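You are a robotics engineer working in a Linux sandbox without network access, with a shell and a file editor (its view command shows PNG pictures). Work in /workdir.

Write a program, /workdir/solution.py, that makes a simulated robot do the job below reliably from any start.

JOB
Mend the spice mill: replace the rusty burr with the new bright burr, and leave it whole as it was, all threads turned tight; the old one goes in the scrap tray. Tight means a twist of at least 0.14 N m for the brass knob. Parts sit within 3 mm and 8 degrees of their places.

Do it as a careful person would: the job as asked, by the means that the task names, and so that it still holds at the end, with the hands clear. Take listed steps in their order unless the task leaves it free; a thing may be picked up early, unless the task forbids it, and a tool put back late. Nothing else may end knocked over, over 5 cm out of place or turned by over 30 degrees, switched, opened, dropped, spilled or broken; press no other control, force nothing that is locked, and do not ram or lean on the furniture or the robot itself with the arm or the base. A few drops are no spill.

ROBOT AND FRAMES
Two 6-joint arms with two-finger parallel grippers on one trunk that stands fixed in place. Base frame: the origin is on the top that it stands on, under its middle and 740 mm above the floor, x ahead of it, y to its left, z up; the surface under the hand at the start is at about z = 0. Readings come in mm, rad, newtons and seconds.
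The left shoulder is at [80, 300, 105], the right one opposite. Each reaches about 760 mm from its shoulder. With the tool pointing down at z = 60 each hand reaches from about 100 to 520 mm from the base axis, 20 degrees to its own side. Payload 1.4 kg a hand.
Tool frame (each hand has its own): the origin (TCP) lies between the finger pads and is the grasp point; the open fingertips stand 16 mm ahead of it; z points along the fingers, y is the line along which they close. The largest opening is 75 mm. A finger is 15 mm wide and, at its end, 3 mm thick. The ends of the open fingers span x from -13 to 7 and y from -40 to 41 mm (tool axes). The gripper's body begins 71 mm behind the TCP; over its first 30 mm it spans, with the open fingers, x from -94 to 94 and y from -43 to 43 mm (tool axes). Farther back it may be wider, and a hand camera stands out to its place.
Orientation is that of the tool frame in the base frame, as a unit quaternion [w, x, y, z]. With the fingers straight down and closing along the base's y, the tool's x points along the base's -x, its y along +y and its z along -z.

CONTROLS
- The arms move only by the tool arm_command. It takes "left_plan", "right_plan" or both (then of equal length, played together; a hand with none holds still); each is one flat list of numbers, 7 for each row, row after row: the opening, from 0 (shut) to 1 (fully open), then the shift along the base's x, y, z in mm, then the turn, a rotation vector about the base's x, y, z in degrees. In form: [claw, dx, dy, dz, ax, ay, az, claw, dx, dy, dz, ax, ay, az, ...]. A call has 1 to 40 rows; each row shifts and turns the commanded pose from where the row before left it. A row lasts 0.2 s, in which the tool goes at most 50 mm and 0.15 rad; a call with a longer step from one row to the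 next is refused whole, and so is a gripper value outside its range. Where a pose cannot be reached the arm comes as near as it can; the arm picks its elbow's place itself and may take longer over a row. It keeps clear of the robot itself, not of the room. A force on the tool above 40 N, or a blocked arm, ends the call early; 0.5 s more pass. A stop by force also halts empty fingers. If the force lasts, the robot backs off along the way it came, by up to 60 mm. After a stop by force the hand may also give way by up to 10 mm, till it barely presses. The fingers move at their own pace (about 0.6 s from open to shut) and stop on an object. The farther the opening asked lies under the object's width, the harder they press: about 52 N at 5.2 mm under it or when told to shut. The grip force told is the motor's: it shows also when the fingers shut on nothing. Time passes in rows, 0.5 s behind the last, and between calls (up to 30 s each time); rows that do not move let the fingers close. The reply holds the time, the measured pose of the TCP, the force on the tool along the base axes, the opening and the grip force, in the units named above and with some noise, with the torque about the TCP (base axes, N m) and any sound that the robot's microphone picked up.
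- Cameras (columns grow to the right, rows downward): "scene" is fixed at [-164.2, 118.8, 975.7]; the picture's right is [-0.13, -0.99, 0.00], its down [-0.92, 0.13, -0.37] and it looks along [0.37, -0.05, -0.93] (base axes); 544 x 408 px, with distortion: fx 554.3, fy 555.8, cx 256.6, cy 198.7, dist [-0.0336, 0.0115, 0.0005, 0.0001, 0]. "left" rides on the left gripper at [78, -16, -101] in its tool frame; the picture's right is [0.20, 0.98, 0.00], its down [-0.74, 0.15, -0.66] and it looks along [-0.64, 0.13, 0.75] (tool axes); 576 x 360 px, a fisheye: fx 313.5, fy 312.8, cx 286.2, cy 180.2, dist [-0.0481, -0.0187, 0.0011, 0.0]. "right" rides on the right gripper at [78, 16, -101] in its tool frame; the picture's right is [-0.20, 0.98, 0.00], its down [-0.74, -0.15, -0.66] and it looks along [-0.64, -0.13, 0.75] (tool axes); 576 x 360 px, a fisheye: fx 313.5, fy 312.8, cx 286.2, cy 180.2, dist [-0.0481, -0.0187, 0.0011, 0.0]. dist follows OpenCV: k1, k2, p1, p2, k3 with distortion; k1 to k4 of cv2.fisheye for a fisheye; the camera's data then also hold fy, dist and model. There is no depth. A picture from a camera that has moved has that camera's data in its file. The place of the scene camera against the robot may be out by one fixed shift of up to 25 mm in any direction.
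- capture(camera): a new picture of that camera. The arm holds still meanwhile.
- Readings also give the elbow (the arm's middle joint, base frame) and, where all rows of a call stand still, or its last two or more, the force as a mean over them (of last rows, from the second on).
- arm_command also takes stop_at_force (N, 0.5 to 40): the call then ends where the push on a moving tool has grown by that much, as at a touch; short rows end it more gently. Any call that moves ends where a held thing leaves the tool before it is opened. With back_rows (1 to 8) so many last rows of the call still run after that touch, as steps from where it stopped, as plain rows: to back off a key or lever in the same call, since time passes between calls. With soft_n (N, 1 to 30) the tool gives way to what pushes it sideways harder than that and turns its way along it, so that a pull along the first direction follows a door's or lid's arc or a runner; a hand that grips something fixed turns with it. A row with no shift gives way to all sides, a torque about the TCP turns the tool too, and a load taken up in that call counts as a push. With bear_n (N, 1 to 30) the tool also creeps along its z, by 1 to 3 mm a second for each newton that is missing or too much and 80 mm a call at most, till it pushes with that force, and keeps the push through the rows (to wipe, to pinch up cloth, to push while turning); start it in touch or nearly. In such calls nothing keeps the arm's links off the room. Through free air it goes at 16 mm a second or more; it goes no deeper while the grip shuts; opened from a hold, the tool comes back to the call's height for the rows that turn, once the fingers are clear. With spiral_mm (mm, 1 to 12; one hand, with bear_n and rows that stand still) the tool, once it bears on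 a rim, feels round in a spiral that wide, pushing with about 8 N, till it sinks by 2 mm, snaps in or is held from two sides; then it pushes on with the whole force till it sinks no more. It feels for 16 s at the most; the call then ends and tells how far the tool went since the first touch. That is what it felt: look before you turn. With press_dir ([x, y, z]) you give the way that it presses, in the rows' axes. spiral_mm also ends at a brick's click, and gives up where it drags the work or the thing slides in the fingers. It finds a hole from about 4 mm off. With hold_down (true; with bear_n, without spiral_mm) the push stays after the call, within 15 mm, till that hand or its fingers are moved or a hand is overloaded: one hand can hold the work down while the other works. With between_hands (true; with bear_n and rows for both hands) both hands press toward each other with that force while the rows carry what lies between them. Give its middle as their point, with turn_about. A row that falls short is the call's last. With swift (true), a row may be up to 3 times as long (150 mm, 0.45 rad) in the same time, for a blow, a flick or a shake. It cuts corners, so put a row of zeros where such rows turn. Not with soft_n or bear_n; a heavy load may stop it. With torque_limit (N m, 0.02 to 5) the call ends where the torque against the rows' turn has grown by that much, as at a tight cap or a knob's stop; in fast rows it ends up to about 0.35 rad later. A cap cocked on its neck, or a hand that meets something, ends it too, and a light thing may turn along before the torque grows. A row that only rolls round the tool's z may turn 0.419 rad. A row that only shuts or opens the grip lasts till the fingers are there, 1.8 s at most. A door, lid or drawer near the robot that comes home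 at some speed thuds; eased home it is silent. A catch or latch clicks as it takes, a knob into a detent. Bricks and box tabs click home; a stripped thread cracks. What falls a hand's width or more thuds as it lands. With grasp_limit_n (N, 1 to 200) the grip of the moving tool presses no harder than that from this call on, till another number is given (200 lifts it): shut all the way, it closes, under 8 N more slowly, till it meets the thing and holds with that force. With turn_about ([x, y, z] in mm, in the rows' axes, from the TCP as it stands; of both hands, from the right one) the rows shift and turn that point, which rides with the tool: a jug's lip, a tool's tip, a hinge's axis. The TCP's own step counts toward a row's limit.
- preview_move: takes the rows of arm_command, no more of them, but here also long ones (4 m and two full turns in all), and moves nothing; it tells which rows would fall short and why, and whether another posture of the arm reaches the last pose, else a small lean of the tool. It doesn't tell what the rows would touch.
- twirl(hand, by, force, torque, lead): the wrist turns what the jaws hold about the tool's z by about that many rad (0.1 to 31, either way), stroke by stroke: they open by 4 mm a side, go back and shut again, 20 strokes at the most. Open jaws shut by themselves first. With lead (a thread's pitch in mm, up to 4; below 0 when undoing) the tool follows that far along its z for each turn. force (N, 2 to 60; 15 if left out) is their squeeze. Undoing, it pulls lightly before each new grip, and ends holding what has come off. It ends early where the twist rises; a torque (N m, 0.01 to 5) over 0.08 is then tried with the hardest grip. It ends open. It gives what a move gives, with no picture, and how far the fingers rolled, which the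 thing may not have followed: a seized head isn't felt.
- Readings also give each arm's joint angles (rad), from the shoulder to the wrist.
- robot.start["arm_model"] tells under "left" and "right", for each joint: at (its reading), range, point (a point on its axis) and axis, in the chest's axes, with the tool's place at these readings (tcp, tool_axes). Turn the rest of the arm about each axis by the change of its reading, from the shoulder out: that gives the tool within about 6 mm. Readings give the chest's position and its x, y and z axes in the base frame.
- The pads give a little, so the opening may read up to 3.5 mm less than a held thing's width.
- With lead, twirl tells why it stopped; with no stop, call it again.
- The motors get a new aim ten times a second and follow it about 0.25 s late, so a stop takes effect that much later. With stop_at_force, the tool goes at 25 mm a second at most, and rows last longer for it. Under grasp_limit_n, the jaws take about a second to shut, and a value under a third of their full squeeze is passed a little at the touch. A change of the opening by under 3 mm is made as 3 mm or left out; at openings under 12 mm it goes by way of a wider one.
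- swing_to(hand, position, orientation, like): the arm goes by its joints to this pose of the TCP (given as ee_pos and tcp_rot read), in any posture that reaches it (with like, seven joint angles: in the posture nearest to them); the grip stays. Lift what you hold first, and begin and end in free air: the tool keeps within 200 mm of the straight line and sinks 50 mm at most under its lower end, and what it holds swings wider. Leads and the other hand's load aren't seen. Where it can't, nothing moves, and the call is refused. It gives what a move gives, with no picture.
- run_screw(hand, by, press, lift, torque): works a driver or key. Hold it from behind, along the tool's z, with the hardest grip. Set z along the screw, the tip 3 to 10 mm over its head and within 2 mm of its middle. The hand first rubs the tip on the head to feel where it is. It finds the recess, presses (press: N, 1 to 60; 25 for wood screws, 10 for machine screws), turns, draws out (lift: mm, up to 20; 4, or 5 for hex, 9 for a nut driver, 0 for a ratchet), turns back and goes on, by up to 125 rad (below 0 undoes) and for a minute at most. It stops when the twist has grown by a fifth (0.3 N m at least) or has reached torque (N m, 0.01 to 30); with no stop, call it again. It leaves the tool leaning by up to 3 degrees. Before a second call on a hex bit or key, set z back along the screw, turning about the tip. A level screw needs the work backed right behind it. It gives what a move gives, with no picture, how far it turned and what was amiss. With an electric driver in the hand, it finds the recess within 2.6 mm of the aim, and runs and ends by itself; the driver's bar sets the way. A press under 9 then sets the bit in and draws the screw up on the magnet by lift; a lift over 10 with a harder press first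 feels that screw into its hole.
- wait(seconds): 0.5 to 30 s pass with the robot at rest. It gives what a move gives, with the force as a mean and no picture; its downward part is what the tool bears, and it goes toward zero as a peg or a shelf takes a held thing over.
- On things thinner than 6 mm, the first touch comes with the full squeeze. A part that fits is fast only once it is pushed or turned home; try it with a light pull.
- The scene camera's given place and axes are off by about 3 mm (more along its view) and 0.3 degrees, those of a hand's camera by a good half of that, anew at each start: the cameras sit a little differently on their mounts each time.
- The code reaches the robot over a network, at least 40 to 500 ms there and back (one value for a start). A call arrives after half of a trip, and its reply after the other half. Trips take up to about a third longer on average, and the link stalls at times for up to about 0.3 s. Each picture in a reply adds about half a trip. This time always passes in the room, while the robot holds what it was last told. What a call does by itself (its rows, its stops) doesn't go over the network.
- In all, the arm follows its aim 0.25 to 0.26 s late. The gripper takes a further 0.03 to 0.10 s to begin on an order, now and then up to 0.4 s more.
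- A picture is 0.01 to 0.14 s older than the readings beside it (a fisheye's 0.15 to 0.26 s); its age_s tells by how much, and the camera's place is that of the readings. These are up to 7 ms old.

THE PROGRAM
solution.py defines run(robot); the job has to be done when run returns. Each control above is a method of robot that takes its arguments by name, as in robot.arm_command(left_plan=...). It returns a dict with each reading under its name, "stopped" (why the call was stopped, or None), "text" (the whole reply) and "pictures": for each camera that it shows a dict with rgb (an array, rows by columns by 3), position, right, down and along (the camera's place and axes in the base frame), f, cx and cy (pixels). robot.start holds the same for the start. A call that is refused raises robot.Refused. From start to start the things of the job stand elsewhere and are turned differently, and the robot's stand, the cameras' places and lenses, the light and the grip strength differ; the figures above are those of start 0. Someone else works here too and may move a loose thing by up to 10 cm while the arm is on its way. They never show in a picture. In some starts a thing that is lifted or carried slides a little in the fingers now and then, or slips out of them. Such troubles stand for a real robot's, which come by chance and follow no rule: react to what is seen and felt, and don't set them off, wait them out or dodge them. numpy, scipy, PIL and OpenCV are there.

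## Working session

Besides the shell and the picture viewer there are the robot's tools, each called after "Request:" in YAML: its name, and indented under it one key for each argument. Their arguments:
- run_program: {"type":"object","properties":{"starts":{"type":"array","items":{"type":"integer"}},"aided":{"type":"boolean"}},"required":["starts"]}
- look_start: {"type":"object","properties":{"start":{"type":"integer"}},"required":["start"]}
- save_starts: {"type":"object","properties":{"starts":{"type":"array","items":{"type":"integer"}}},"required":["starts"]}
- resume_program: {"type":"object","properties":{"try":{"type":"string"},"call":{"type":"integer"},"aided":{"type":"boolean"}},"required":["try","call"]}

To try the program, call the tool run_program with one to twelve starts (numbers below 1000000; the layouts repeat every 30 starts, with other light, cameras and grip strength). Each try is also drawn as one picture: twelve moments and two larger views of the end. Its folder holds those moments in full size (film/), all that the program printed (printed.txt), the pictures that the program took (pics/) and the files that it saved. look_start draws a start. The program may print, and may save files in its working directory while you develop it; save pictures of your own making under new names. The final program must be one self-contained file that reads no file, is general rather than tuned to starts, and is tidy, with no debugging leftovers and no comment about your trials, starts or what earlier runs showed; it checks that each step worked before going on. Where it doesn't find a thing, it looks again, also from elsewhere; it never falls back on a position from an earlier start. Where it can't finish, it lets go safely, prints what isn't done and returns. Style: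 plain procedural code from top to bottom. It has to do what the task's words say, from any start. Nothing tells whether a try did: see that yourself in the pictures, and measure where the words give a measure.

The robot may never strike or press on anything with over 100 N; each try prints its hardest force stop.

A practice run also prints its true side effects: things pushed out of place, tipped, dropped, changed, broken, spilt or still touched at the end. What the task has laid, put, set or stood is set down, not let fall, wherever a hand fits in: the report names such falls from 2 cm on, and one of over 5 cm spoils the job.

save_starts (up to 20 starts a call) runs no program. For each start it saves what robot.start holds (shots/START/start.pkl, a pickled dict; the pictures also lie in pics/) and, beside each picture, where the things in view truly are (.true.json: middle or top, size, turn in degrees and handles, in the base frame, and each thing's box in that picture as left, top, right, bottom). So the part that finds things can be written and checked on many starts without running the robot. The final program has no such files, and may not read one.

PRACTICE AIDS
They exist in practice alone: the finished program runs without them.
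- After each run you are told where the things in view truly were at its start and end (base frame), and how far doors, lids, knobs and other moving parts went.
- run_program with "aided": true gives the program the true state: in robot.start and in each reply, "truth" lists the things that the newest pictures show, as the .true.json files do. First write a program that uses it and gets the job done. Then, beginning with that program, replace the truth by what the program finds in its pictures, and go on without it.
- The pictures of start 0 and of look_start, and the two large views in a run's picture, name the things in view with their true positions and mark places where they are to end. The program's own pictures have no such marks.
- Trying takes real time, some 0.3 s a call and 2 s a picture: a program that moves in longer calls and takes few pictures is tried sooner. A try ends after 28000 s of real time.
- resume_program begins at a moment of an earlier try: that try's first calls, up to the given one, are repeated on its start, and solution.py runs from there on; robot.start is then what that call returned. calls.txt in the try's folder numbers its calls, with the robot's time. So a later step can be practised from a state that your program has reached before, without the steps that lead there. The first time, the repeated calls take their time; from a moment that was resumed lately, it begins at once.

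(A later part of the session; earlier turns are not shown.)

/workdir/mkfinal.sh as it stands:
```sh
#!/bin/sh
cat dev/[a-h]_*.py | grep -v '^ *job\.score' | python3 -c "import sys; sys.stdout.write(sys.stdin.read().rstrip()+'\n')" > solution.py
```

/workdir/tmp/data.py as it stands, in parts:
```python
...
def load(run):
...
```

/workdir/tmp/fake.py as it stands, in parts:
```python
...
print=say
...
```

```bash
cd /workdir && ./mkfinal.sh; python3 tmp/lint.py; awk 'length>120' solution.py | wc -l; wc -l solution.py; grep -n "job.score\|truth\|dbg\|pickle\|open(" solution.py; python3 -c "
import pickle
s,L=pickle.load(open('runs/052_start436/log.pkl','rb')); print([(t['name'],t.get('tilt')) for t in s['truth']])"; cp solution.py tmp/final_053.py; diff tmp/final_044.py solution.py; OMP_NUM_THREADS=1 timeout 400 python3 tmp/fake.py 0 3 0.0 2>&1 | tail -8
```

```text
unused top ['run'] dups []
turned UNDEFINED {'at'}
attr unread set()
0
2252 solution.py
[('bright burr', 0), ('mill crank', 4), ('brass knob', 0), ('rusty burr', 0), ('scrap tray', None), ('scrap tray', 0), ('mill leaflet', 0)]
204a205,212
> def ease_off(arm):
>     """Takes the joints back from the ends of their ranges, where rows can no longer move them."""
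>     arm.aim = forward(arm, np.clip(arm.q, *(arm.limits + (0.05, -0.05)).T))[0]
>     x, y, z, w = Rotation.from_matrix(arm.aim[:3, :3]).as_quat()
>     take_reading(arm, arm.robot.swing_to(hand=arm.side, position=arm.aim[:3, 3].tolist(), orientation=[w, x, y, z],
>                                          like=list(arm.reply[arm.side + "_joint angles"])))
> 
> 
210c218,219
<         stopped, load = bool(arm.reply["stopped"]) or "out of reach" in arm.reply["text"], arm.load
---
>         text, load = arm.reply["text"], arm.load
>         stopped = bool(arm.reply["stopped"]) or "out of reach" in text
215c224,226
<         if load and (arm.gap < load.width - 8 or "left the tool" in arm.reply["text"]):
---
>         if stopped and "at its end" in text:
>             ease_off(arm)
>         if load and (arm.gap < load.width - 8 or "left the tool" in text):
1573c1584,1585
<     slides = np.array([(x, 0, z) for x in np.arange(-7, 7.1, 1) for z in np.arange(-14, 7.1, 1)])
---
>     farthest = max(14, round(0.6 * np.ptp(thing.points[:, 2])))
>     slides = np.array([(x, 0, z) for x in range(-7, 8) for z in range(-farthest, 8)])
1576,1577c1588,1590
<         T = shift(*pads) @ frame(rot([0, np.radians(swing), 0])) @ shift(*-pads) @ first
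<         scores = likeness(view, strength, [(thing.shape, None)], T, slides, view.hidden)
---
>         turn = frame(rot([0, np.radians(swing), 0]))
>         T, shifts = shift(*pads) @ turn @ shift(*-pads) @ first, apply(turn, slides)
>         scores = likeness(view, strength, [(thing.shape, None)], T, shifts, view.hidden)
1579c1592
<         starts.append((scores.max(), shift(*slides[np.argmax(scores)]) @ T))
---
>         starts.append((scores.max(), shift(*shifts[np.argmax(scores)]) @ T))
1652a1666,1674
> def draw_off(arm):
>     """Lifts the load off the shaft and looks whether it is clear of the tip, as it may have slid in the fingers."""
>     lift(arm, max(SHAFT_TIP + 16 - foot(arm)[2, 3], 25))
>     in_hand_look(arm, look(arm))
>     if foot(arm)[2, 3] < SHAFT_TIP - 3:
>         arm.load.mounted = True
>         raise Trouble(f"the {arm.load.name} has slid down in the fingers")
> 
> 
1670a1693,1700
> def put_back(job, arm):
>     """Lowers a load that is still on the shaft, and lets go of it there."""
>     thing = arm.load
>     lower(arm, shift(z=thing.seat - foot(arm)[2, 3]) @ foot(arm))
>     let_go(arm)
>     find_on_shaft(job, thing)
> 
> 
1821c1851,1853
<     knob = job.things.knob
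---
>     def above(height):
>         return on_mill(job, job.things.knob.T[2, 3] + height, yaw) @ inv(KNOB_IN_HAND)
> 
1823c1855
<     go(job, arm, on_mill(job, knob.T[2, 3] + 32, yaw) @ inv(KNOB_IN_HAND), give=20)
---
>     go(job, arm, above(32), give=20)
1825c1857,1858
<     move(arm, on_mill(job, knob.T[2, 3] + 6, yaw) @ inv(KNOB_IN_HAND), stride=10, give=12)
---
>     move(arm, above(23), within=2.5, give=20)
>     move(arm, above(6), stride=10, give=12)
1956c1989
<         lift(arm, max(SHAFT_TIP + 14 - foot(arm)[2, 3], 25))
---
>         draw_off(arm)
1981c2014,2017
<     lift(arm, SHAFT_TIP + 16 - foot(arm)[2, 3] if rusty.mounted else 25)
---
>     if rusty.mounted:
>         draw_off(arm)
>     else:
>         lift(arm, 25)
2158a2195,2196
>             elif arm.load.mounted:
>                 put_back(job, arm)
2160,2161d2197
<                 if arm.load.mounted:
<                     lift(arm, SHAFT_TIP + 16 - foot(arm)[2, 3])
good 4 of 4
```

```bash
cd /workdir && sed -n '/^def look(arm)/,/^# -* taking things/p' solution.py
```

```text
def look(arm):
    picture = arm.robot.capture(camera=arm.side)["pictures"][arm.side]
    axes = Rotation.from_matrix(np.array([picture["right"], picture["down"], picture["along"]]).T).as_matrix()
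    arm.q = inverse(arm, frame(axes, picture["position"]) @ inv(CAMERA_MOUNT[arm.side]), arm.q)[0]
    view = new_view(picture, pose(arm) @ arm.mount, placed(gripper(arm.gap), pose(arm)))
    view.arm, view.q, view.tool = arm, arm.q, pose(arm)
    return view


def renew(view):
    """Brings a picture's place up to date with the calibration."""
    tool = pose(view.arm, view.q)
    view.hidden = placed(view.hidden, tool @ inv(view.tool))
    view.tool, view.camera = tool, tool @ view.arm.mount


def wake(arm):
    """Draws the hand back from where it starts and finds, from the outline of its fingers, how its camera sits."""
    base = arm.points[0]
    move(arm, tool_pose((base[0] + 190, base[1], 160), 0, 5), give=20)
    for turn in (-40, -10, -70):
        move(arm, tool_pose((base[0] + 170, base[1], 175), turn * np.sign(base[1]), 8), give=20)
        view = look(arm)
        bare = changed(view, hidden=view.hidden[4:])
        fingers = [(gripper(arm.gap)[:4], "black")]
        found = fit([bare], fingers, view.tool, (2.5, 2.5, 2.5, 0.1, 0.1, 0.1), (14, 10, 7, 4, 2, 2))
        if found.support > 0.5:
            arm.mount = inv(found.T) @ view.camera
            break
    arm.open_view = view
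    plan_lookouts(arm)


def plan_lookouts(arm):
    """Lists postures to look from, with their cameras' frames."""
    base, arm.lookouts = arm.points[0], []
    for radius in range(140, 400, 50):
        for height, lean in ((105, 0), (150, 0), (200, 15), (250, 30), (315, 45)):
            q = joints_for(arm, tool_pose((base[0] + radius, base[1], height), 0, lean))
            if q is not None:
                arm.lookouts += [np.r_[swing, q[1:5], roll] for swing in np.radians(range(-30, 121, 10))
                                 for roll in np.radians(range(-110, 111, 22))]
    arm.cameras = np.array([pose(arm, q) @ arm.mount for q in arm.lookouts])


def prospects(arm, cameras, points, near, far):
    """How well each camera frame would show each point: clear of the fingers, steeply and from close by."""
    offsets = points - cameras[:, None, :3, 3]
    seen, length = offsets @ cameras[:, :3, :3], np.linalg.norm(offsets, axis=2)
    clear = cv2.erode(arm.open_view.free.astype(np.uint8), np.ones((25, 25)), borderValue=0)
    uv = project(arm.open_view, seen)
    shown = lookup(clear, uv) * in_picture(arm.open_view, uv) * (seen[..., 2] > 0.5 * length)
    return shown * ramp(length, far, near) * ramp(-offsets[..., 2] / length, 0.3, 1.0)


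def look_at(job, points, near, far, arms=None, weights=1.0, unlike=()):
    """Takes the picture that shows most of points, from another side than the views unlike.

    Gives it together with how well it shows each point.
    """
    points, options = np.reshape(points, (-1, 3)), []
    blocking = [] if job.mill is None else [turned((45, 0), (52, RIM), at=job.mill[:2, 3])]
    for arm in arms or [arm for arm in job.arms if arm.load is None]:
        quality = prospects(arm, arm.cameras, points, near, far)
        effort = np.abs(np.array(arm.lookouts) - arm.q).max(1) + 2 * arm.resting
        liking = 1 - 0.04 * effort - 0.3 * min(job.failures, 1) * job.random.random(len(effort))
        for view in unlike:
            liking *= 0.3 + 0.7 * ramp(np.linalg.norm(arm.cameras[:, :3, 3] - view.camera[:3, 3], axis=1), 0, 120)
        for k in np.argsort(-(quality * weights).sum(1) * liking)[:200]:
            for piece in blocking:
                quality[k] *= entry(piece, arm.cameras[k, :3, 3], points, 3.0) > 0.97
            options.append(((quality[k] * weights).sum() * liking[k], arm, arm.lookouts[k], quality[k]))
    scene, hand = obstacles(job), open_hand(FULL_GAP)
    for score, arm, q, quality in sorted(options, key=lambda option: -option[0]):
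        if score > 0 and clearance(scene, apply(pose(arm, q), hand)) > TRAVEL_MARGIN + 6 and route(job, arm, q, 10):
            travel(job, arm, q)
            if arm.opening < FULL_GAP:
                set_opening(arm, FULL_GAP)
            return look(arm), quality
    raise Trouble("there is no place to look from")


def table_grid(z, step):
    x, y = np.meshgrid(np.arange(*AREA[0], step), np.arange(*AREA[1], step))
    return np.dstack([x, y, np.full(x.shape, z)])


def level_map(view, z, step, known=(), reach=480):
    """The level z over the table as a grid: its points, their pixels, and which of them the picture shows."""
    points = table_grid(z, step)
    seen = apply(inv(view.camera), points)
    uv, length = project(view, seen), np.linalg.norm(seen, axis=2)
    free = lookup((view.free & ~cover(view, known)).astype(np.float32), uv) > 0.99
    return points, uv, free & in_picture(view, uv) & (seen[..., 2] > 0.4 * length) & (length < reach)


def near_to(points, near, radius=36):
    """Which of points lie over or under the surroundings of near; all do where near is None."""
    return near is None or np.linalg.norm(points[..., :2] - near[:2], axis=-1) < radius


def moved(image, dx, dy):
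    return np.roll(image, (-round(dy), -round(dx)), (0, 1))


def peak(score):
    return np.unravel_index(np.argmax(score), score.shape)


def calibrate(job):
    """Fits the joints' offsets and the mill's place to all sightings of the mill."""
    def misfit(x):
        mill = shift(x[0], x[1], RIM) @ spin(x[2])
        offsets = {arm.side: np.radians(x[3 + 6 * k:9 + 6 * k]) for k, arm in enumerate(job.arms)}
        return np.concatenate([x[3:] / 1.5] + [weight @ difference(mill, forward(arm, q + offsets[arm.side])[0] @ seen)
                                               for arm, q, seen, weight in job.sightings])

    first = np.r_[job.mill[:2, 3], heading(job.mill[:3, 0]), np.degrees([arm.offsets for arm in job.arms]).ravel()]
    x = least_squares(misfit, first, method="lm").x
    mill = shift(x[0], x[1], RIM) @ spin(x[2])
    for thing in mounted(job):
        thing.T = mill @ inv(job.mill) @ thing.T
    job.mill = mill
    for k, arm in enumerate(job.arms):
        arm.offsets = np.radians(x[3 + 6 * k:9 + 6 * k])


def sight_mill(job, view, span=16):
    """Fits the mill into a picture and improves the calibration by it; tells whether it was seen well."""
    arm, knob = view.arm, job.things.knob
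    marks = [knob] if knob.mounted and abs(knob.T[2, 3] - KNOB_SEAT) < 0.1 else []
    parts = [(MILL, "red")] + [(placed(KNOB[:1], shift(z=KNOB_SEAT - RIM)), "brass") for _ in marks]
    T = slide(view, parts, job.mill, span)[0]
    others = placed(standing_about(job, marks), T @ inv(job.mill))
    if arm.load:
        others += placed(arm.load.shape, view.tool @ arm.load.in_hand)
    found = fit([view], parts, T, (15, 15, 15, 3, 3, 5), (min(span * 0.6, 16), 8, 6, 4, 2, 2), others)
    if found.support < 0.85:
        sight = view.camera[:3, 3] - found.T[:3, 3]
        starts = [displaced(found.T, np.r_[part * sight, 0, 0, 0]) for part in (-0.04, 0.04)]
        found = max([found] + [fit([view], parts, T, (15, 15, 15, 3, 3, 5), (4, 2, 2, 2), others) for T in starts],
                    key=lambda one: one.support)
    if found.support < 0.6 or found.count < 120:
        return False
    noise = 4 * np.linalg.inv(found.information) + np.diag(np.r_[[0.8] * 3, np.radians([0.3, 0.3, 0.6])] ** 2)
    seen = inv(view.tool) @ found.T
    job.sightings.append((arm, view.q, seen, np.linalg.inv(np.linalg.cholesky(noise))))
    calibrate(job)
    top, arm.trim = (0, 0, KNOB_SEAT - RIM), np.zeros(3)
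    arm.trim = apply(job.mill, top) - apply(pose(arm, view.q) @ seen, top)
    renew(view)
    return True


# ---------------------------------------------------------------- finding things

def crank_sweep(job):
    return turned((85, 100), (85, 146), at=job.mill[:2, 3])


def spot_on_shaft(job, thing, views):
    """The frame of a thing that views show on the mill's shaft, in its seat or a little higher; or None."""
    others = placed_things(job, [thing]) + placed(SHAFT, job.mill)
    parts = [(BURR, None)] if thing.seat == BURR_SEAT else thing.parts
    strengths, rises, best = [edge_strength(view, grow=2) for view in views], np.arange(-3, 14)[:, None] * UP, (0, None)
    for yaw in range(0, 360 if thing is job.things.crank else 90, 4):
        T = on_mill(job, thing.seat, yaw)
        scores = likeness_in_all(views, strengths, parts, T, rises, others)
        best = max(best, (scores.max(), shift(*rises[np.argmax(scores)]) @ T), key=lambda one: one[0])
    score, T = best
    if score < (0.45 if parts[0][1] else 0.6):
        return None
    fits = [fit([view], parts, T, (2, 2, 2, 3, 3, 15), (2, 2, 2, 2), others) for view in views]
    return T @ spin(np.median([heading((inv(T) @ found.T)[:3, 0]) for found in fits]))


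def look_over_mill(job, views, radius):
    """Adds a picture of the top of the mill, from a new side, to views."""
    top = [apply(on_mill(job, z, yaw), (r, 0, 0)) for z, r in ((RIM, 40), (130, radius)) for yaw in range(0, 360, 45)]
    views.append(look_at(job, top, 110 + radius, 310 + radius, [nearest_arm(job)], unlike=views)[0])
    sight_mill(job, views[-1])


def find_on_shaft(job, thing, least_views=2):
    """Looks from several sides whether a thing sits on the shaft, and notes how; gives the pictures."""
    views, is_crank = [], thing is job.things.crank
    job.unknown = [crank_sweep(job)] if thing.T is None or job.things.crank.mounted else []
    thing.T, thing.mounted, thing.last_seen = None, False, job.mill[:3, 3]
    while thing.T is None and len(views) < 4:
        look_over_mill(job, views, 80 if is_crank else 35)
        if len(views) >= least_views:
            thing.T = spot_on_shaft(job, thing, views[-2:])
    thing.mounted, job.unknown = thing.T is not None, []
    return views


def evidence(job, view, cue, points, known):
    """What a picture says about something of that colour at each of points: from -3 (no) over 0 (hidden) to 1 (yes)."""
    if cue == "steel":
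        hopper = cover(view, placed([turned((42, -3), (42, -2))], job.mill))
        throat = cover(view, placed([turned((22, -40), (22, -30))] + SHAFT, job.mill))
        says = np.where(hopper & ~throat, 1 - 4 * ramp(view.cues["red"], 0.15, 0.5), 0)
    else:
        says = 4 * ramp(cv2.dilate(view.cues[cue], np.ones((3, 3))), 0.1, 0.5) - 3
    return lookup(says.astype(np.float32), pixels(view, points)[:, None])[:, 0] * visible(view, points, known)


def likely_frames(job, thing, views, known):
    """Frames in which a thing fills what views show of its colours about the mill, best first, with how well."""
    step, size = 3.0, np.array([61, 61, 54])
    corner = job.mill[:3, 3] * (1, 1, 0) - (90, 90, 0)
    cells = corner + step * np.indices(size).reshape(3, -1).T
    taken, fields, cores = enclosed(known, cells, 1), [], []
    for shape, cue in thing.parts:
        fields.append(np.where(taken, -3, np.mean([evidence(job, view, cue, cells, known) for view in views], axis=0)))
        core = np.vstack([0.85 * p + 0.15 * p.mean(0) for p in (scatter([piece]) for piece in shape if not piece.mark)])
        cores.append(job.random.permutation(core)[:120 // len(thing.parts)])

    def fill(turns, spots):
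        total = 0
        for field, core in zip(fields, cores):
            index = np.round((core @ turns.as_matrix().transpose(0, 2, 1) + (spots - corner)[:, None]) / step)
            total = total + field[np.ravel_multi_index(np.moveaxis(index.astype(int), 2, 0), size, mode="clip")].mean(1)
        return total / len(cores)

    seeds, count, tries = cells[(fields[-1] > 0.6) & (cells[:, 2] > 30)], 400, 16
    if len(seeds) < 20:
        return []
    turns = Rotation.random(30000, job.random)
    spots = job.random.choice(seeds, len(turns)) - turns.apply(job.random.choice(cores[-1], len(turns)))
    best = np.argsort(-fill(turns, spots))[:count]
    for spread in np.geomspace(1, 0.1, 16):
        turns, spots = turns[best.repeat(tries)], spots[best.repeat(tries)]
        jolts = spread * job.random.normal(size=(count * tries, 6)) * np.tile(np.arange(tries) / tries, count)[:, None]
        wobble, pivots = Rotation.from_rotvec(0.6 * jolts[:, 3:]), turns.apply(cores[-1].mean(0))
        turns, spots = wobble * turns, spots + pivots - wobble.apply(pivots) + 7 * jolts[:, :3]
        fills = fill(turns, spots)
        best = np.argmax(fills.reshape(count, tries), axis=1) + tries * np.arange(count)
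    return [(fills[k], frame(turns[k].as_matrix(), spots[k])) for k in best[np.argsort(-fills[best])]]


def spot_in_mill(job, thing, views):
    """The frame of a thing that lies anyhow in or on the mill, or None."""
    known, bare = placed(HOLLOW_MILL + SHAFT, job.mill) + placed_things(job, [thing]), [(thing.shape, None)]
    strengths = [edge_strength(view, grow=2) for view in views]
    shifts = 2.0 * (np.indices((5, 5, 5)).reshape(3, -1).T - 2)
    starts = [(1.0, thing.T)] if thing.mounted else []
    for fill, T in likely_frames(job, thing, views, known)[:200]:
        if fill > 0.15:
            scores = likeness_in_all(views, strengths, bare, T, shifts, known)
            starts.append((scores.max(), shift(*shifts[np.argmax(scores)]) @ T))
    frames = [T for _, T in sorted(starts, key=lambda start: -start[0])]
    for count in (24, 6):
        fits = sorted((fit(views, bare, T, (3, 3, 3, 10, 10, 10), (2, 2, 2, 2), known) for T in frames[:count]),
                      key=lambda found: -found.support)
        frames = [found.T for found in fits]
    return frames[0] if fits and fits[0].support > 0.35 else None


def find_in_mill(job, thing):
    """Looks whether a thing sits on the shaft, hangs crooked on it or lies in the hopper; tells whether it does."""
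    T = spot_in_mill(job, thing, find_on_shaft(job, thing, 4))
    if T is None or not (thing.mounted and tilt(T) < 10 and near_to(T[:3, 3], job.mill[:3, 3], 4)):
        thing.T, thing.mounted = T, False
    return thing.mounted or in_mill(thing)


def seated(thing):
    return thing.mounted and thing.T[2, 3] < thing.seat + 3.5


def mill_at(job, views, spot):
    """Tries the mill's shape on the pictures at spot, and tells whether it suits; a drawing of the mill does not."""
    turns = [shift(*spot[:2], RIM) @ spin(yaw) for yaw in range(0, 360, 15)]
    job.mill = max(turns, key=lambda T: sum(slide(view, [(MILL, "red")], T, 30, view.hidden)[1] for view in views))
    if sum(sight_mill(job, view, 36) for view in views) < 2:
        job.mill, job.sightings = None, []
    return job.mill is not None


def find_mill(job):
    """Looks for the mill where the pictures agree that something broad and red stands; gives the pictures."""
    cells = table_grid(50, 40).reshape(-1, 3)
    weights, views, votes = np.exp(-((cells[:, 0] - 200) / 150) ** 2 - (cells[:, 1] / 200) ** 2), [], 0
    job.mill, job.unknown = None, [block(*AREA, (0, 140))]
    for count in range(8):
        views.append(look_at(job, cells, 500, 800, [job.arms[count // 2 % 2]], weights, views)[0])
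        points, uv, shown = level_map(views[-1], 50, 4, reach=700)
        votes += cv2.blur(shown * (lookup(views[-1].cues["red"], uv) - 0.3), (23, 23))
        untried = votes * (count >= 3)
        while untried.max() > 0.6:
            spot = points[peak(untried)]
            if mill_at(job, views, spot):
                return views
            untried[near_to(points, spot, 80)] = 0
    raise Trouble("the mill cannot be found")


def study_mill(job):
    """Looks at the mill from close by with both hands, and notes how its parts sit."""
    things, views = job.things, []
    things.knob.T, things.rusty.T = on_mill(job, KNOB_SEAT), on_mill(job, BURR_SEAT)
    things.knob.mounted = things.rusty.mounted = True
    around = [apply(on_mill(job, z, yaw), (r, 0, 0)) for z, r in ((0, 50), (RIM, 52), (140, 75))
              for yaw in range(0, 360, 45)]
    job.unknown = [crank_sweep(job)]
    for arm in sorted(job.arms, key=lambda arm: arm.resting):
        for _ in range(3):
            views.append(look_at(job, around, 260, 520, [arm], unlike=views)[0])
            sight_mill(job, views[-1], 30)
    for view in views:
        view.arm.trim = np.zeros(3)
        renew(view)
    T = spot_on_shaft(job, things.crank, views)
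    if T is None:
        raise Trouble("the crank cannot be seen on the mill")
    job.crank_yaw = heading(T[:3, 0])
    things.crank.T, things.crank.mounted, job.unknown = on_mill(job, CRANK_SEAT, job.crank_yaw), True, []
    things.rusty.T = on_mill(job, BURR_SEAT, job.crank_yaw)
    return views


def map_background(job, views):
    """Notes what else stands on the table, such as the leaflet: broad patches that no picture shows as bare table."""
    points = table_grid(0, 4)
    odd, seen = 0.5 * (points[..., 0] > NEAR_SIDE), 0.5
    for view in views:
        renew(view)
        _, uv, shown = level_map(view, 0, 4, placed(MILL, job.mill) + TRUNK, 650)
        odd, seen = odd + lookup(view.cues["paper"], uv) * shown, seen + shown
    taken = (cv2.blur(odd / seen, (9, 9)) > 0.5) & (points[..., 0] > 200) & ~near_to(points, job.tray[:3, 3], 90)
    taken = cv2.dilate(cv2.morphologyEx(taken.astype(np.uint8), cv2.MORPH_OPEN, np.ones((9, 9))), np.ones((11, 11)))
    count, labels = cv2.connectedComponents(taken)
    patches = [points[labels == label][:, :2] for label in range(1, count)]
    job.background = [leaning([(AREA[0][1], -900), (AREA[0][1], 900)])]
    job.background += [leaning(patch[ConvexHull(patch).vertices]) for patch in patches if np.ptp(patch[:, 1]) > 170]


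def match(view, parts, frames, spots, known, whole=False):
    """How well parts suit the picture in the best of frames, moved to the best of spots; and their frame there.

    With whole, each of the parts has to show.
    """
    coarse, fine = edge_strength(view, ~cover(view, known), 3), edge_strength(view)
    tiles, starts, best = (spots[:, :2] - spots[:, :2].min(0, initial=1000)) // 75 @ (1, 100), [], (0.0, None)
    for tile in np.unique(tiles):
        middle = spots[tiles == tile].mean(0)
        shifts = spots[tiles == tile] - middle
        for T in frames:
            scores = likeness(view, coarse, parts, shift(*middle) @ T, shifts)
            starts.append((scores.max(), shift(*middle + shifts[np.argmax(scores)]) @ T))
    for _, T in sorted(starts, key=lambda start: -start[0])[:6]:
        found = fit([view], parts, T, (5, 5, 3, 2, 2, 8), (4, 2, 2, 2), known)
        overall, *each = (likeness(view, fine, some, found.T, others=known + view.hidden)[0]
                          for some in [parts] + [[part] for part in parts])
        if found.count > 60 and (not whole or min(each) > 0.3):
            best = max(best, ((overall + found.support) / 2, found.T), key=lambda one: one[0])
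    return best


def spot_tray(job, view, near=None):
    """The tray's frame, or None. Unlike the leaflet, which is as pale, it has the table all round it."""
    known = placed(MILL, job.mill) + TRUNK + [piece for thing in mounted(job) for piece in placed(thing.shape, thing.T)]
    points, uv, shown = level_map(view, 0, 4, known)
    tin = lookup(view.cues["tin"], uv) * shown
    inner, middle, outer = (cv2.boxFilter(tin, -1, (size, size), normalize=False) for size in (21, 41, 53))
    spots = points[(inner > 110) & (outer - middle < 0.5 * inner) & near_to(points, near, 70)]
    frames = [spin(yaw) for yaw in range(0, 180, 6)]
    score, T = match(view, [(TRAY[:1], "tin"), (TRAY[1:], None)], frames, spots, known)
    return shift(*T[:2, 3]) @ spin(heading(T[:3, 0])) if score > 0.5 else None


def square_yaw(view, T, others=()):
    """Fits a burr's top into a picture, however its square is turned."""
    tries = [fit([view], [(BURR, None)], T @ spin(yaw), (3, 3, 2, 0.5, 0.5, 12), (4, 2, 2), others)
             for yaw in range(0, 90, 15)]
    return max(tries, key=lambda found: found.support)


def floor_at(job, points):
    if job.tray is None:
        return 0.0
    return TRAY_FLOOR * np.all(np.abs(apply(inv(job.tray), points)[..., :2]) < (60, 45), axis=-1)


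def spot_bore(job, view, near=None):
    """The frame of the bright burr where it stands upright, from the dark bore in its light top; or None."""
    points, uv, shown = level_map(view, 71.5, 1, TRUNK, 420)
    light = lookup(view.light, uv)
    rim = np.min([moved(light, 6.2 * np.cos(a), 6.2 * np.sin(a)) for a in np.arange(12) * np.pi / 6], axis=0)
    tint = cv2.blur(lookup(np.maximum(view.red, np.abs(view.yellow)), uv), (13, 13))
    possible = (tint < 0.2) & (rim > -0.45) & shown & near_to(points, near)
    score = (np.minimum(rim, 0.3) - cv2.blur(light, (5, 5))) * possible
    if score.max() < 0.5:
        return None
    found = square_yaw(view, shift(*points[peak(score)][:2]), placed(MILL, job.mill))
    return found.T if found.support > 0.4 else None


def spot_lying(job, view, thing, near=None):
    """The frame of a thing in whichever attitude of rest suits the picture best, the noted one in doubt; or None."""
    known = placed(MILL + SHAFT, job.mill) + TRUNK + placed_things(job, [thing])
    if thing.T is not None:
        known = [piece for piece in known
                 if np.mean(entry(piece, view.camera[:3, 3], apply(thing.T, thing.points), 0.0) < 1) > 0.1]
    points, uv, shown = level_map(view, 12, 3, known, 380)
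    colour = cv2.blur(lookup(view.cues[thing.parts[0][1]], uv) * shown, (3, 3))
    spots = points[shown & (cv2.dilate(colour, np.ones((17, 17))) > 0.5) & near_to(points, near)]
    spots = spots[~enclosed(job.background, spots, 25)]
    spots[:, 2] = floor_at(job, spots)
    best, lying = 0.0, None
    for rest in thing.rests:
        frames = [resting(thing, spin(yaw) @ rest, np.zeros(3)) for yaw in range(0, 360, 12)]
        score, T = match(view, thing.parts, frames, spots, known, whole=thing.T is None)
        as_noted = thing.T is not None and rest[2, :3] @ thing.T[2, :3] > 0.9
        if score > (0.45 if as_noted else 0.54) and score + 0.1 * as_noted > best:
            best, lying = score + 0.1 * as_noted, T
    return lying


def alike(points, A, B):
    """Whether a shape takes up about the same room at A as at B."""
    a, b = apply(A, points), apply(B, points)
    offset = b.mean(0) - a.mean(0)
    return np.linalg.norm(offset) < 30 and KDTree(a + offset).query(b)[0].max() < 16


def search(job, name, spot, points, around, views=()):
    """Looks over the table, from around on, till spot finds a frame for points that a second, closer look bears out."""
    cells = table_grid(30, 30).reshape(-1, 3)
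    weights = 1 / (1 + (np.linalg.norm(cells[:, :2] - around[:2], axis=1) / 110) ** 4)
    size, views, tried = np.ptp(points, axis=0).max() / 2 + 5, list(views), []
    for _ in range(20 + len(views)):
        if views:
            view = views.pop()
            renew(view)
        else:
            view, quality = look_at(job, cells, 300, 450, weights=weights, unlike=tried[-2:])
            weights = weights * (1 - 0.85 * np.minimum(1.5 * quality, 1))
            tried.append(view)
        first, seen_from = spot(view, None), [view]
        while first is not None and len(seen_from) < 4:
            there = apply(first, points).mean(0) * (1, 1, 0)
            patch = there + [(x, y, z) for x in (-size, 0, size) for y in (-size, 0, size) for z in (10, 45)]
            seen_from.append(look_at(job, patch, 170 + size, 500, unlike=seen_from)[0])
            second = spot(seen_from[-1], there)
            if second is not None and alike(points, first, second):
                return second
            first = second
    raise Trouble(f"the {name} cannot be found")


def find_tray(job, views=()):
    around = (job.mill if job.tray is None else job.tray)[:3, 3]
    job.tray = search(job, "scrap tray", lambda view, near: spot_tray(job, view, near), scatter(TRAY), around, views)


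def find(job, thing, views=()):
    """Looks for a loose thing, first on the mill if it was lost there, and notes where it is."""
    def spot(view, near):
        if near is not None and near_to(near, job.mill[:3, 3], 130):
            sight_mill(job, view)
        standing = spot_bore(job, view, near) if thing is job.things.bright else None
        return spot_lying(job, view, thing, near) if standing is None and thing.last_seen is not None else standing

    around = job.mill[:3, 3] if thing.last_seen is None else thing.last_seen
    if thing.last_seen is not None:
        thing.last_seen = job.mill[:3, 3]
        if near_to(around, job.mill[:3, 3], 85) and find_in_mill(job, thing):
            return
    thing.T = None
    T = search(job, thing.name, spot, thing.points, around, views)
    thing.T = settled(thing, T, floor_at(job, apply(T, thing.middle)))


# ---------------------------------------------------------------- taking things and setting them down
```

Request:
run_program:
  starts: [448,449,450,451,452,453,454,455,456,457,458,459]

```text
start 448: the program ran to its end; ended at 1003 s after 358 calls; force stops 0; side effects: none; picture: runs/053_start448/film.png
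truly, at the start (base frame, mm): bright burr middle [222.0, 210.0, 36.0], turned -130.0 degrees; mill crank middle [185.0, 45.0, 123.0], turned -90.0 degrees; brass knob middle [185.0, 80.0, 124.0], turned -90.0 degrees; rusty burr middle [185.0, 80.0, 78.0], turned -90.0 degrees; scrap tray top [190.0, -120.0, 4.0], turned -90.0 degrees; mill leaflet middle [522.0, 184.0, 133.0], turned -89.0 degrees; scrap tray middle [190.0, -120.0, 13.0], turned -90.0 degrees
truly, at the end (base frame, mm): bright burr middle [185.0, 80.0, 78.0], turned -90.0 degrees; mill crank middle [185.0, 45.0, 123.0], turned -90.0 degrees; brass knob middle [185.0, 80.0, 124.0], turned -81.0 degrees; rusty burr middle [193.0, -125.0, 40.0], turned -34.0 degrees; scrap tray top [190.0, -120.0, 4.0], turned -90.0 degrees; scrap tray middle [190.0, -120.0, 13.0], turned -90.0 degrees; mill leaflet middle [522.0, 184.0, 133.0], turned -89.0 degrees
The mill is mended.

start 449: the program ran to its end; ended at 965 s after 377 calls; force stops 0; side effects: none; picture: runs/053_start449/film.png
truly, at the start (base frame, mm): bright burr middle [44.0, 130.0, 36.0], turned 74.0 degrees; mill crank middle [235.0, -5.0, 123.0], turned -90.0 degrees; brass knob middle [235.0, 30.0, 124.0], turned -90.0 degrees; rusty burr middle [235.0, 30.0, 78.0], turned -90.0 degrees; scrap tray top [240.0, -170.0, 4.0], turned -90.0 degrees; mill leaflet middle [564.0, 156.0, 133.0], turned -75.0 degrees; scrap tray middle [240.0, -170.0, 13.0], turned -90.0 degrees
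truly, at the end (base frame, mm): bright burr middle [235.0, 30.0, 78.0], turned 91.0 degrees; mill crank middle [236.0, -5.0, 123.0], turned -89.0 degrees; brass knob middle [235.0, 30.0, 124.0], turned -172.0 degrees; rusty burr middle [240.0, -170.0, 40.0], turned -31.0 degrees; scrap tray top [240.0, -170.0, 4.0], turned -90.0 degrees; scrap tray middle [240.0, -170.0, 13.0], turned -90.0 degrees; mill leaflet middle [564.0, 156.0, 133.0], turned -75.0 degrees
The mill is mended.

start 450: the program ran to its end; ended at 1022 s after 364 calls; force stops 0; side effects: none; picture: runs/053_start450/film.png
truly, at the start (base frame, mm): bright burr middle [243.0, 201.0, 36.0], turned -22.0 degrees; mill crank middle [135.0, 45.0, 123.0], turned -90.0 degrees; brass knob middle [135.0, 80.0, 124.0], turned -90.0 degrees; rusty burr middle [135.0, 80.0, 78.0], turned -90.0 degrees; scrap tray top [158.0, -58.0, 4.0], turned 78.0 degrees; mill leaflet middle [435.0, 152.0, 133.0], turned -86.0 degrees; scrap tray middle [158.0, -58.0, 13.0], turned 78.0 degrees
truly, at the end (base frame, mm): bright burr middle [135.0, 80.0, 78.0], turned -1.0 degrees; mill crank middle [135.0, 45.0, 123.0], turned -91.0 degrees; brass knob middle [135.0, 80.0, 124.0], turned -60.0 degrees; rusty burr middle [165.0, -59.0, 40.0], turned -59.0 degrees; scrap tray top [158.0, -58.0, 4.0], turned 78.0 degrees; mill leaflet middle [435.0, 152.0, 133.0], turned -86.0 degrees; scrap tray middle [158.0, -58.0, 13.0], turned 78.0 degrees
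The mill is mended.

start 451: the program ran to its end; ended at 979 s after 366 calls; force stops 0; side effects: none; picture: runs/053_start451/film.png
truly, at the start (base frame, mm): bright burr middle [262.0, 189.0, 36.0], turned 48.0 degrees; mill crank middle [235.0, -105.0, 123.0], turned -90.0 degrees; brass knob middle [235.0, -70.0, 124.0], turned -90.0 degrees; rusty burr middle [235.0, -70.0, 78.0], turned -90.0 degrees; scrap tray top [324.0, -160.0, 4.0], turned -90.0 degrees; scrap tray middle [324.0, -160.0, 13.0], turned -90.0 degrees; mill leaflet middle [530.0, -54.0, 133.0], turned -86.0 degrees
truly, at the end (base frame, mm): bright burr middle [235.0, -69.0, 78.0], turned -2.0 degrees; mill crank middle [235.0, -105.0, 123.0], turned -92.0 degrees; brass knob middle [235.0, -70.0, 124.0], turned -55.0 degrees; rusty burr middle [321.0, -158.0, 40.0], turned -162.0 degrees; scrap tray top [324.0, -160.0, 4.0], turned -90.0 degrees; scrap tray middle [324.0, -160.0, 13.0], turned -90.0 degrees
The mill is mended.

start 452: the program ran to its end; ended at 975 s after 367 calls; force stops 0; side effects: none; picture: runs/053_start452/film.png
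truly, at the start (base frame, mm): bright burr middle [112.0, 4.0, 36.0], turned 27.0 degrees; mill crank middle [235.0, -5.0, 123.0], turned -90.0 degrees; brass knob middle [235.0, 30.0, 124.0], turned -90.0 degrees; rusty burr middle [235.0, 30.0, 78.0], turned -90.0 degrees; scrap tray top [255.0, -110.0, 4.0], turned -92.0 degrees; mill leaflet middle [571.0, 170.0, 133.0], turned -97.0 degrees; scrap tray middle [255.0, -110.0, 13.0], turned -92.0 degrees
truly, at the end (base frame, mm): bright burr middle [235.0, 30.0, 78.0], turned -2.0 degrees; mill crank middle [234.0, -5.0, 123.0], turned -92.0 degrees; brass knob middle [235.0, 30.0, 124.0], turned -91.0 degrees; rusty burr middle [255.0, -111.0, 40.0], turned -27.0 degrees; scrap tray top [255.0, -110.0, 4.0], turned -92.0 degrees; scrap tray middle [255.0, -110.0, 13.0], turned -92.0 degrees; mill leaflet middle [571.0, 170.0, 133.0], turned -97.0 degrees
The mill is mended.

start 453: the program ran to its end; ended at 983 s after 361 calls; force stops 0; side effects: none; picture: runs/053_start453/film.png
truly, at the start (base frame, mm): bright burr middle [152.0, 142.0, 36.0], turned -168.0 degrees; mill crank middle [235.0, -5.0, 123.0], turned -90.0 degrees; brass knob middle [235.0, 30.0, 124.0], turned -90.0 degrees; rusty burr middle [235.0, 30.0, 78.0], turned -90.0 degrees; scrap tray top [187.0, -103.0, 4.0], turned 136.0 degrees; mill leaflet middle [492.0, -45.0, 133.0], turned -87.0 degrees; scrap tray middle [187.0, -103.0, 13.0], turned 136.0 degrees
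truly, at the end (base frame, mm): bright burr middle [235.0, 31.0, 78.0], turned 179.0 degrees; mill crank middle [235.0, -4.0, 123.0], turned -91.0 degrees; brass knob middle [235.0, 30.0, 124.0], turned -51.0 degrees; rusty burr middle [186.0, -104.0, 40.0], turned -92.0 degrees; scrap tray top [187.0, -103.0, 4.0], turned 136.0 degrees; scrap tray middle [187.0, -103.0, 13.0], turned 136.0 degrees
The mill is mended.

start 454: the program ran to its end; ended at 1038 s after 449 calls; force stops 0; side effects: none; picture: runs/053_start454/film.png
truly, at the start (base frame, mm): bright burr middle [207.0, 135.0, 36.0], turned -97.0 degrees; mill crank middle [235.0, -5.0, 123.0], turned -90.0 degrees; brass knob middle [235.0, 30.0, 124.0], turned -90.0 degrees; rusty burr middle [235.0, 30.0, 78.0], turned -90.0 degrees; scrap tray top [185.0, -91.0, 4.0], turned -140.0 degrees; mill leaflet middle [562.0, 23.0, 133.0], turned -78.0 degrees; scrap tray middle [185.0, -91.0, 13.0], turned -140.0 degrees
truly, at the end (base frame, mm): bright burr middle [235.0, 30.0, 78.0], turned -1.0 degrees; mill crank middle [235.0, -6.0, 123.0], turned -91.0 degrees; brass knob middle [235.0, 30.0, 124.0], turned -150.0 degrees; rusty burr middle [190.0, -90.0, 40.0], turned -99.0 degrees; scrap tray top [185.0, -91.0, 4.0], turned -140.0 degrees; scrap tray middle [185.0, -91.0, 13.0], turned -140.0 degrees
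fit knob: the knob slipped out of the fingers
The mill is mended.

start 455: the program ran to its end; ended at 966 s after 354 calls; force stops 0; side effects: none; picture: runs/053_start455/film.png
truly, at the start (base frame, mm): bright burr middle [77.0, 105.0, 36.0], turned -23.0 degrees; mill crank middle [235.0, 95.0, 123.0], turned -90.0 degrees; brass knob middle [235.0, 130.0, 124.0], turned -90.0 degrees; rusty burr middle [235.0, 130.0, 78.0], turned -90.0 degrees; scrap tray top [267.0, 6.0, 4.0], turned 174.0 degrees; mill leaflet middle [603.0, 150.0, 133.0], turned -95.0 degrees; scrap tray middle [267.0, 6.0, 13.0], turned 174.0 degrees
truly, at the end (base frame, mm): bright burr middle [235.0, 130.0, 78.0], turned 1.0 degrees; mill crank middle [236.0, 95.0, 123.0], turned -90.0 degrees; brass knob middle [235.0, 130.0, 124.0], turned -60.0 degrees; rusty burr middle [265.0, 9.0, 40.0], turned -157.0 degrees; scrap tray top [267.0, 6.0, 4.0], turned 174.0 degrees; scrap tray middle [267.0, 6.0, 13.0], turned 174.0 degrees; grooved post middle [260.0, -780.0, 76.0], turned -90.0 degrees
The mill is mended.

start 456: the program ran to its end; ended at 970 s after 360 calls; force stops 0; side effects: none; picture: runs/053_start456/film.png
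truly, at the start (base frame, mm): bright burr middle [215.0, 315.0, 36.0], turned -7.0 degrees; mill crank middle [235.0, 95.0, 123.0], turned -90.0 degrees; brass knob middle [235.0, 130.0, 124.0], turned -90.0 degrees; rusty burr middle [235.0, 130.0, 78.0], turned -90.0 degrees; scrap tray top [240.0, -70.0, 4.0], turned -90.0 degrees; mill leaflet middle [504.0, 256.0, 133.0], turned -90.0 degrees; scrap tray middle [240.0, -70.0, 13.0], turned -90.0 degrees
truly, at the end (base frame, mm): bright burr middle [235.0, 130.0, 78.0], turned -1.0 degrees; mill crank middle [235.0, 95.0, 123.0], turned -91.0 degrees; brass knob middle [235.0, 130.0, 124.0], turned -162.0 degrees; rusty burr middle [236.0, -75.0, 40.0], turned -50.0 degrees; mill leaflet middle [504.0, 256.0, 133.0], turned -90.0 degrees; scrap tray middle [240.0, -70.0, 13.0], turned -90.0 degrees; grooved post middle [260.0, -780.0, 76.0], turned -90.0 degrees
The mill is mended.

start 457: the program ran to its end; ended at 1034 s after 361 calls; force stops 0; side effects: none; picture: runs/053_start457/film.png
truly, at the start (base frame, mm): bright burr middle [161.0, 112.0, 36.0], turned 42.0 degrees; mill crank middle [185.0, -55.0, 123.0], turned -90.0 degrees; brass knob middle [185.0, -20.0, 124.0], turned -90.0 degrees; rusty burr middle [185.0, -20.0, 78.0], turned -90.0 degrees; scrap tray top [177.0, -144.0, 4.0], turned -177.0 degrees; scrap tray middle [177.0, -144.0, 13.0], turned -177.0 degrees; mill leaflet middle [471.0, 41.0, 133.0], turned -84.0 degrees
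truly, at the end (base frame, mm): bright burr middle [185.0, -20.0, 78.0], turned 91.0 degrees; mill crank middle [186.0, -55.0, 123.0], turned -89.0 degrees; brass knob middle [185.0, -20.0, 124.0], turned -69.0 degrees; rusty burr middle [178.0, -144.0, 40.0], turned -44.0 degrees; scrap tray top [177.0, -144.0, 4.0], turned -177.0 degrees; scrap tray middle [177.0, -144.0, 13.0], turned -177.0 degrees; mill leaflet middle [471.0, 41.0, 133.0], turned -84.0 degrees
The mill is mended.

start 458: the program ran to its end; ended at 1075 s after 550 calls; force stops 0; side effects: none; picture: runs/053_start458/film.png
truly, at the start (base frame, mm): bright burr middle [34.0, 164.0, 36.0], turned -96.0 degrees; mill crank middle [185.0, 45.0, 123.0], turned -90.0 degrees; brass knob middle [185.0, 80.0, 124.0], turned -90.0 degrees; rusty burr middle [185.0, 80.0, 78.0], turned -90.0 degrees; scrap tray top [190.0, -120.0, 4.0], turned -90.0 degrees; mill leaflet middle [532.0, 197.0, 133.0], turned -85.0 degrees; scrap tray middle [190.0, -120.0, 13.0], turned -90.0 degrees
truly, at the end (base frame, mm): bright burr middle [185.0, 80.0, 78.0], turned -90.0 degrees; mill crank middle [186.0, 45.0, 123.0], turned -90.0 degrees; brass knob middle [185.0, 80.0, 124.0], turned -60.0 degrees; rusty burr middle [193.0, -118.0, 40.0], turned -34.0 degrees; scrap tray top [190.0, -120.0, 4.0], turned -90.0 degrees; scrap tray middle [190.0, -120.0, 13.0], turned -90.0 degrees; mill leaflet middle [532.0, 197.0, 133.0], turned -85.0 degrees
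The mill is mended.

start 459: the program ran to its end; ended at 990 s after 366 calls; force stops 0; side effects: none; picture: runs/053_start459/film.png
truly, at the start (base frame, mm): bright burr middle [160.0, 204.0, 36.0], turned 173.0 degrees; mill crank middle [185.0, -5.0, 123.0], turned -90.0 degrees; brass knob middle [185.0, 30.0, 124.0], turned -90.0 degrees; rusty burr middle [185.0, 30.0, 78.0], turned -90.0 degrees; scrap tray top [180.0, -110.0, 4.0], turned -27.0 degrees; mill leaflet middle [544.0, 111.0, 133.0], turned -84.0 degrees; scrap tray middle [180.0, -110.0, 13.0], turned -27.0 degrees
truly, at the end (base frame, mm): bright burr middle [185.0, 30.0, 78.0], turned 89.0 degrees; mill crank middle [185.0, -5.0, 123.0], turned -91.0 degrees; brass knob middle [185.0, 30.0, 124.0], turned -66.0 degrees; rusty burr middle [179.0, -114.0, 40.0], turned -160.0 degrees; scrap tray top [180.0, -110.0, 4.0], turned -27.0 degrees; scrap tray middle [180.0, -110.0, 13.0], turned -27.0 degrees; mill leaflet middle [544.0, 111.0, 133.0], turned -84.0 degrees
The mill is mended.
```

View /workdir/runs/053_start454/film.png

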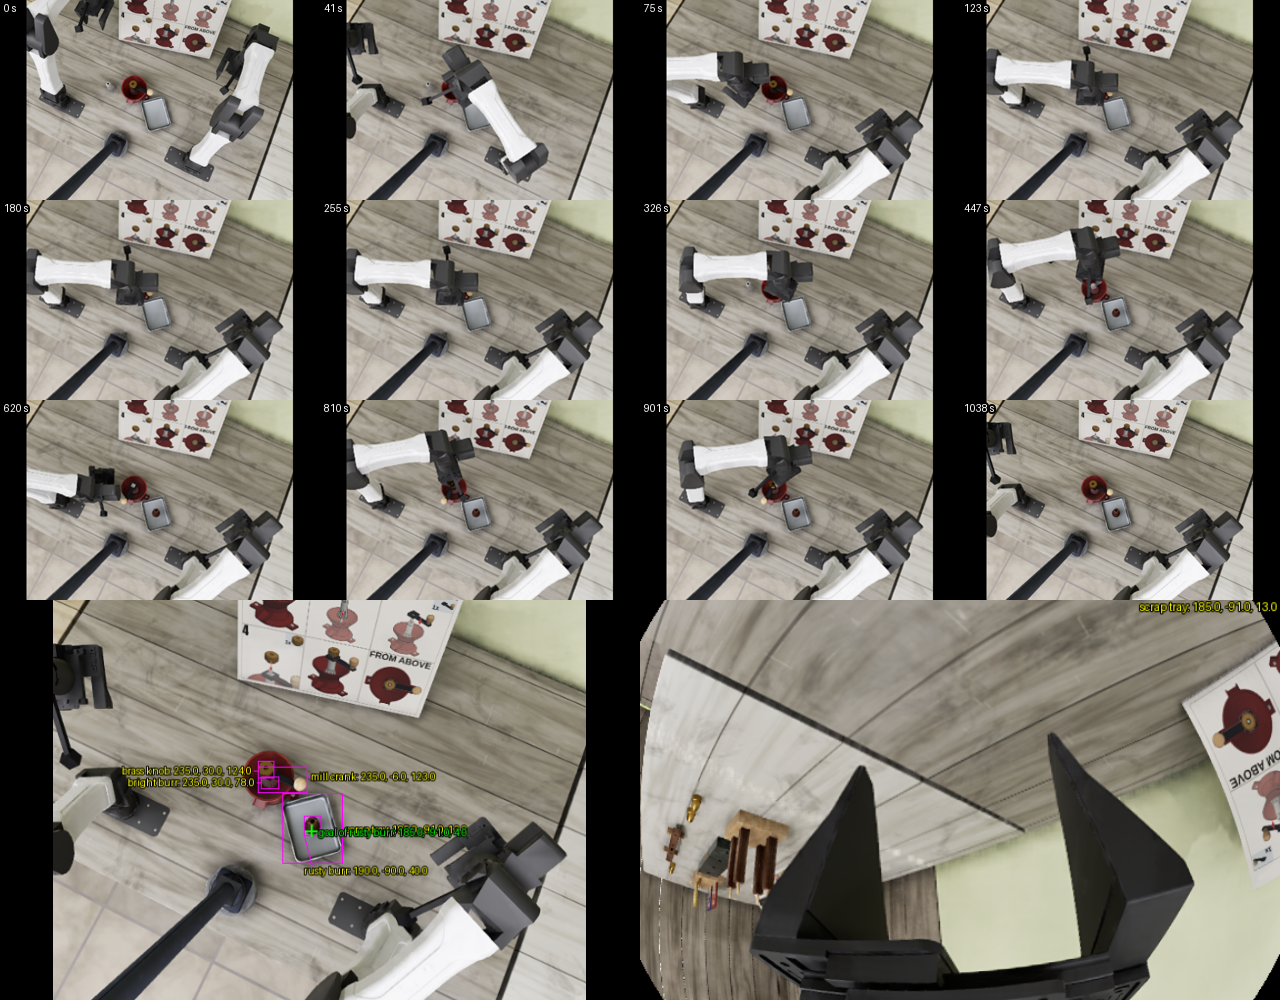

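```bash
cd /workdir && for s in 458 459; do awk '{print $4}' runs/053_start$s/calls.txt | sort | uniq -c | tr '\n' ' '; echo; done; cmp solution.py runs/053_start458/solution.py && cmp solution.py tmp/final_053.py && echo same; cat runs/053_*/printed.txt | sort | uniq -c
```

```text
    315 arm_command      58 capture     177 preview_move 
    311 arm_command      49 capture       6 preview_move 
same
     12 The mill is mended.
      1 fit knob: the knob slipped out of the fingers
```

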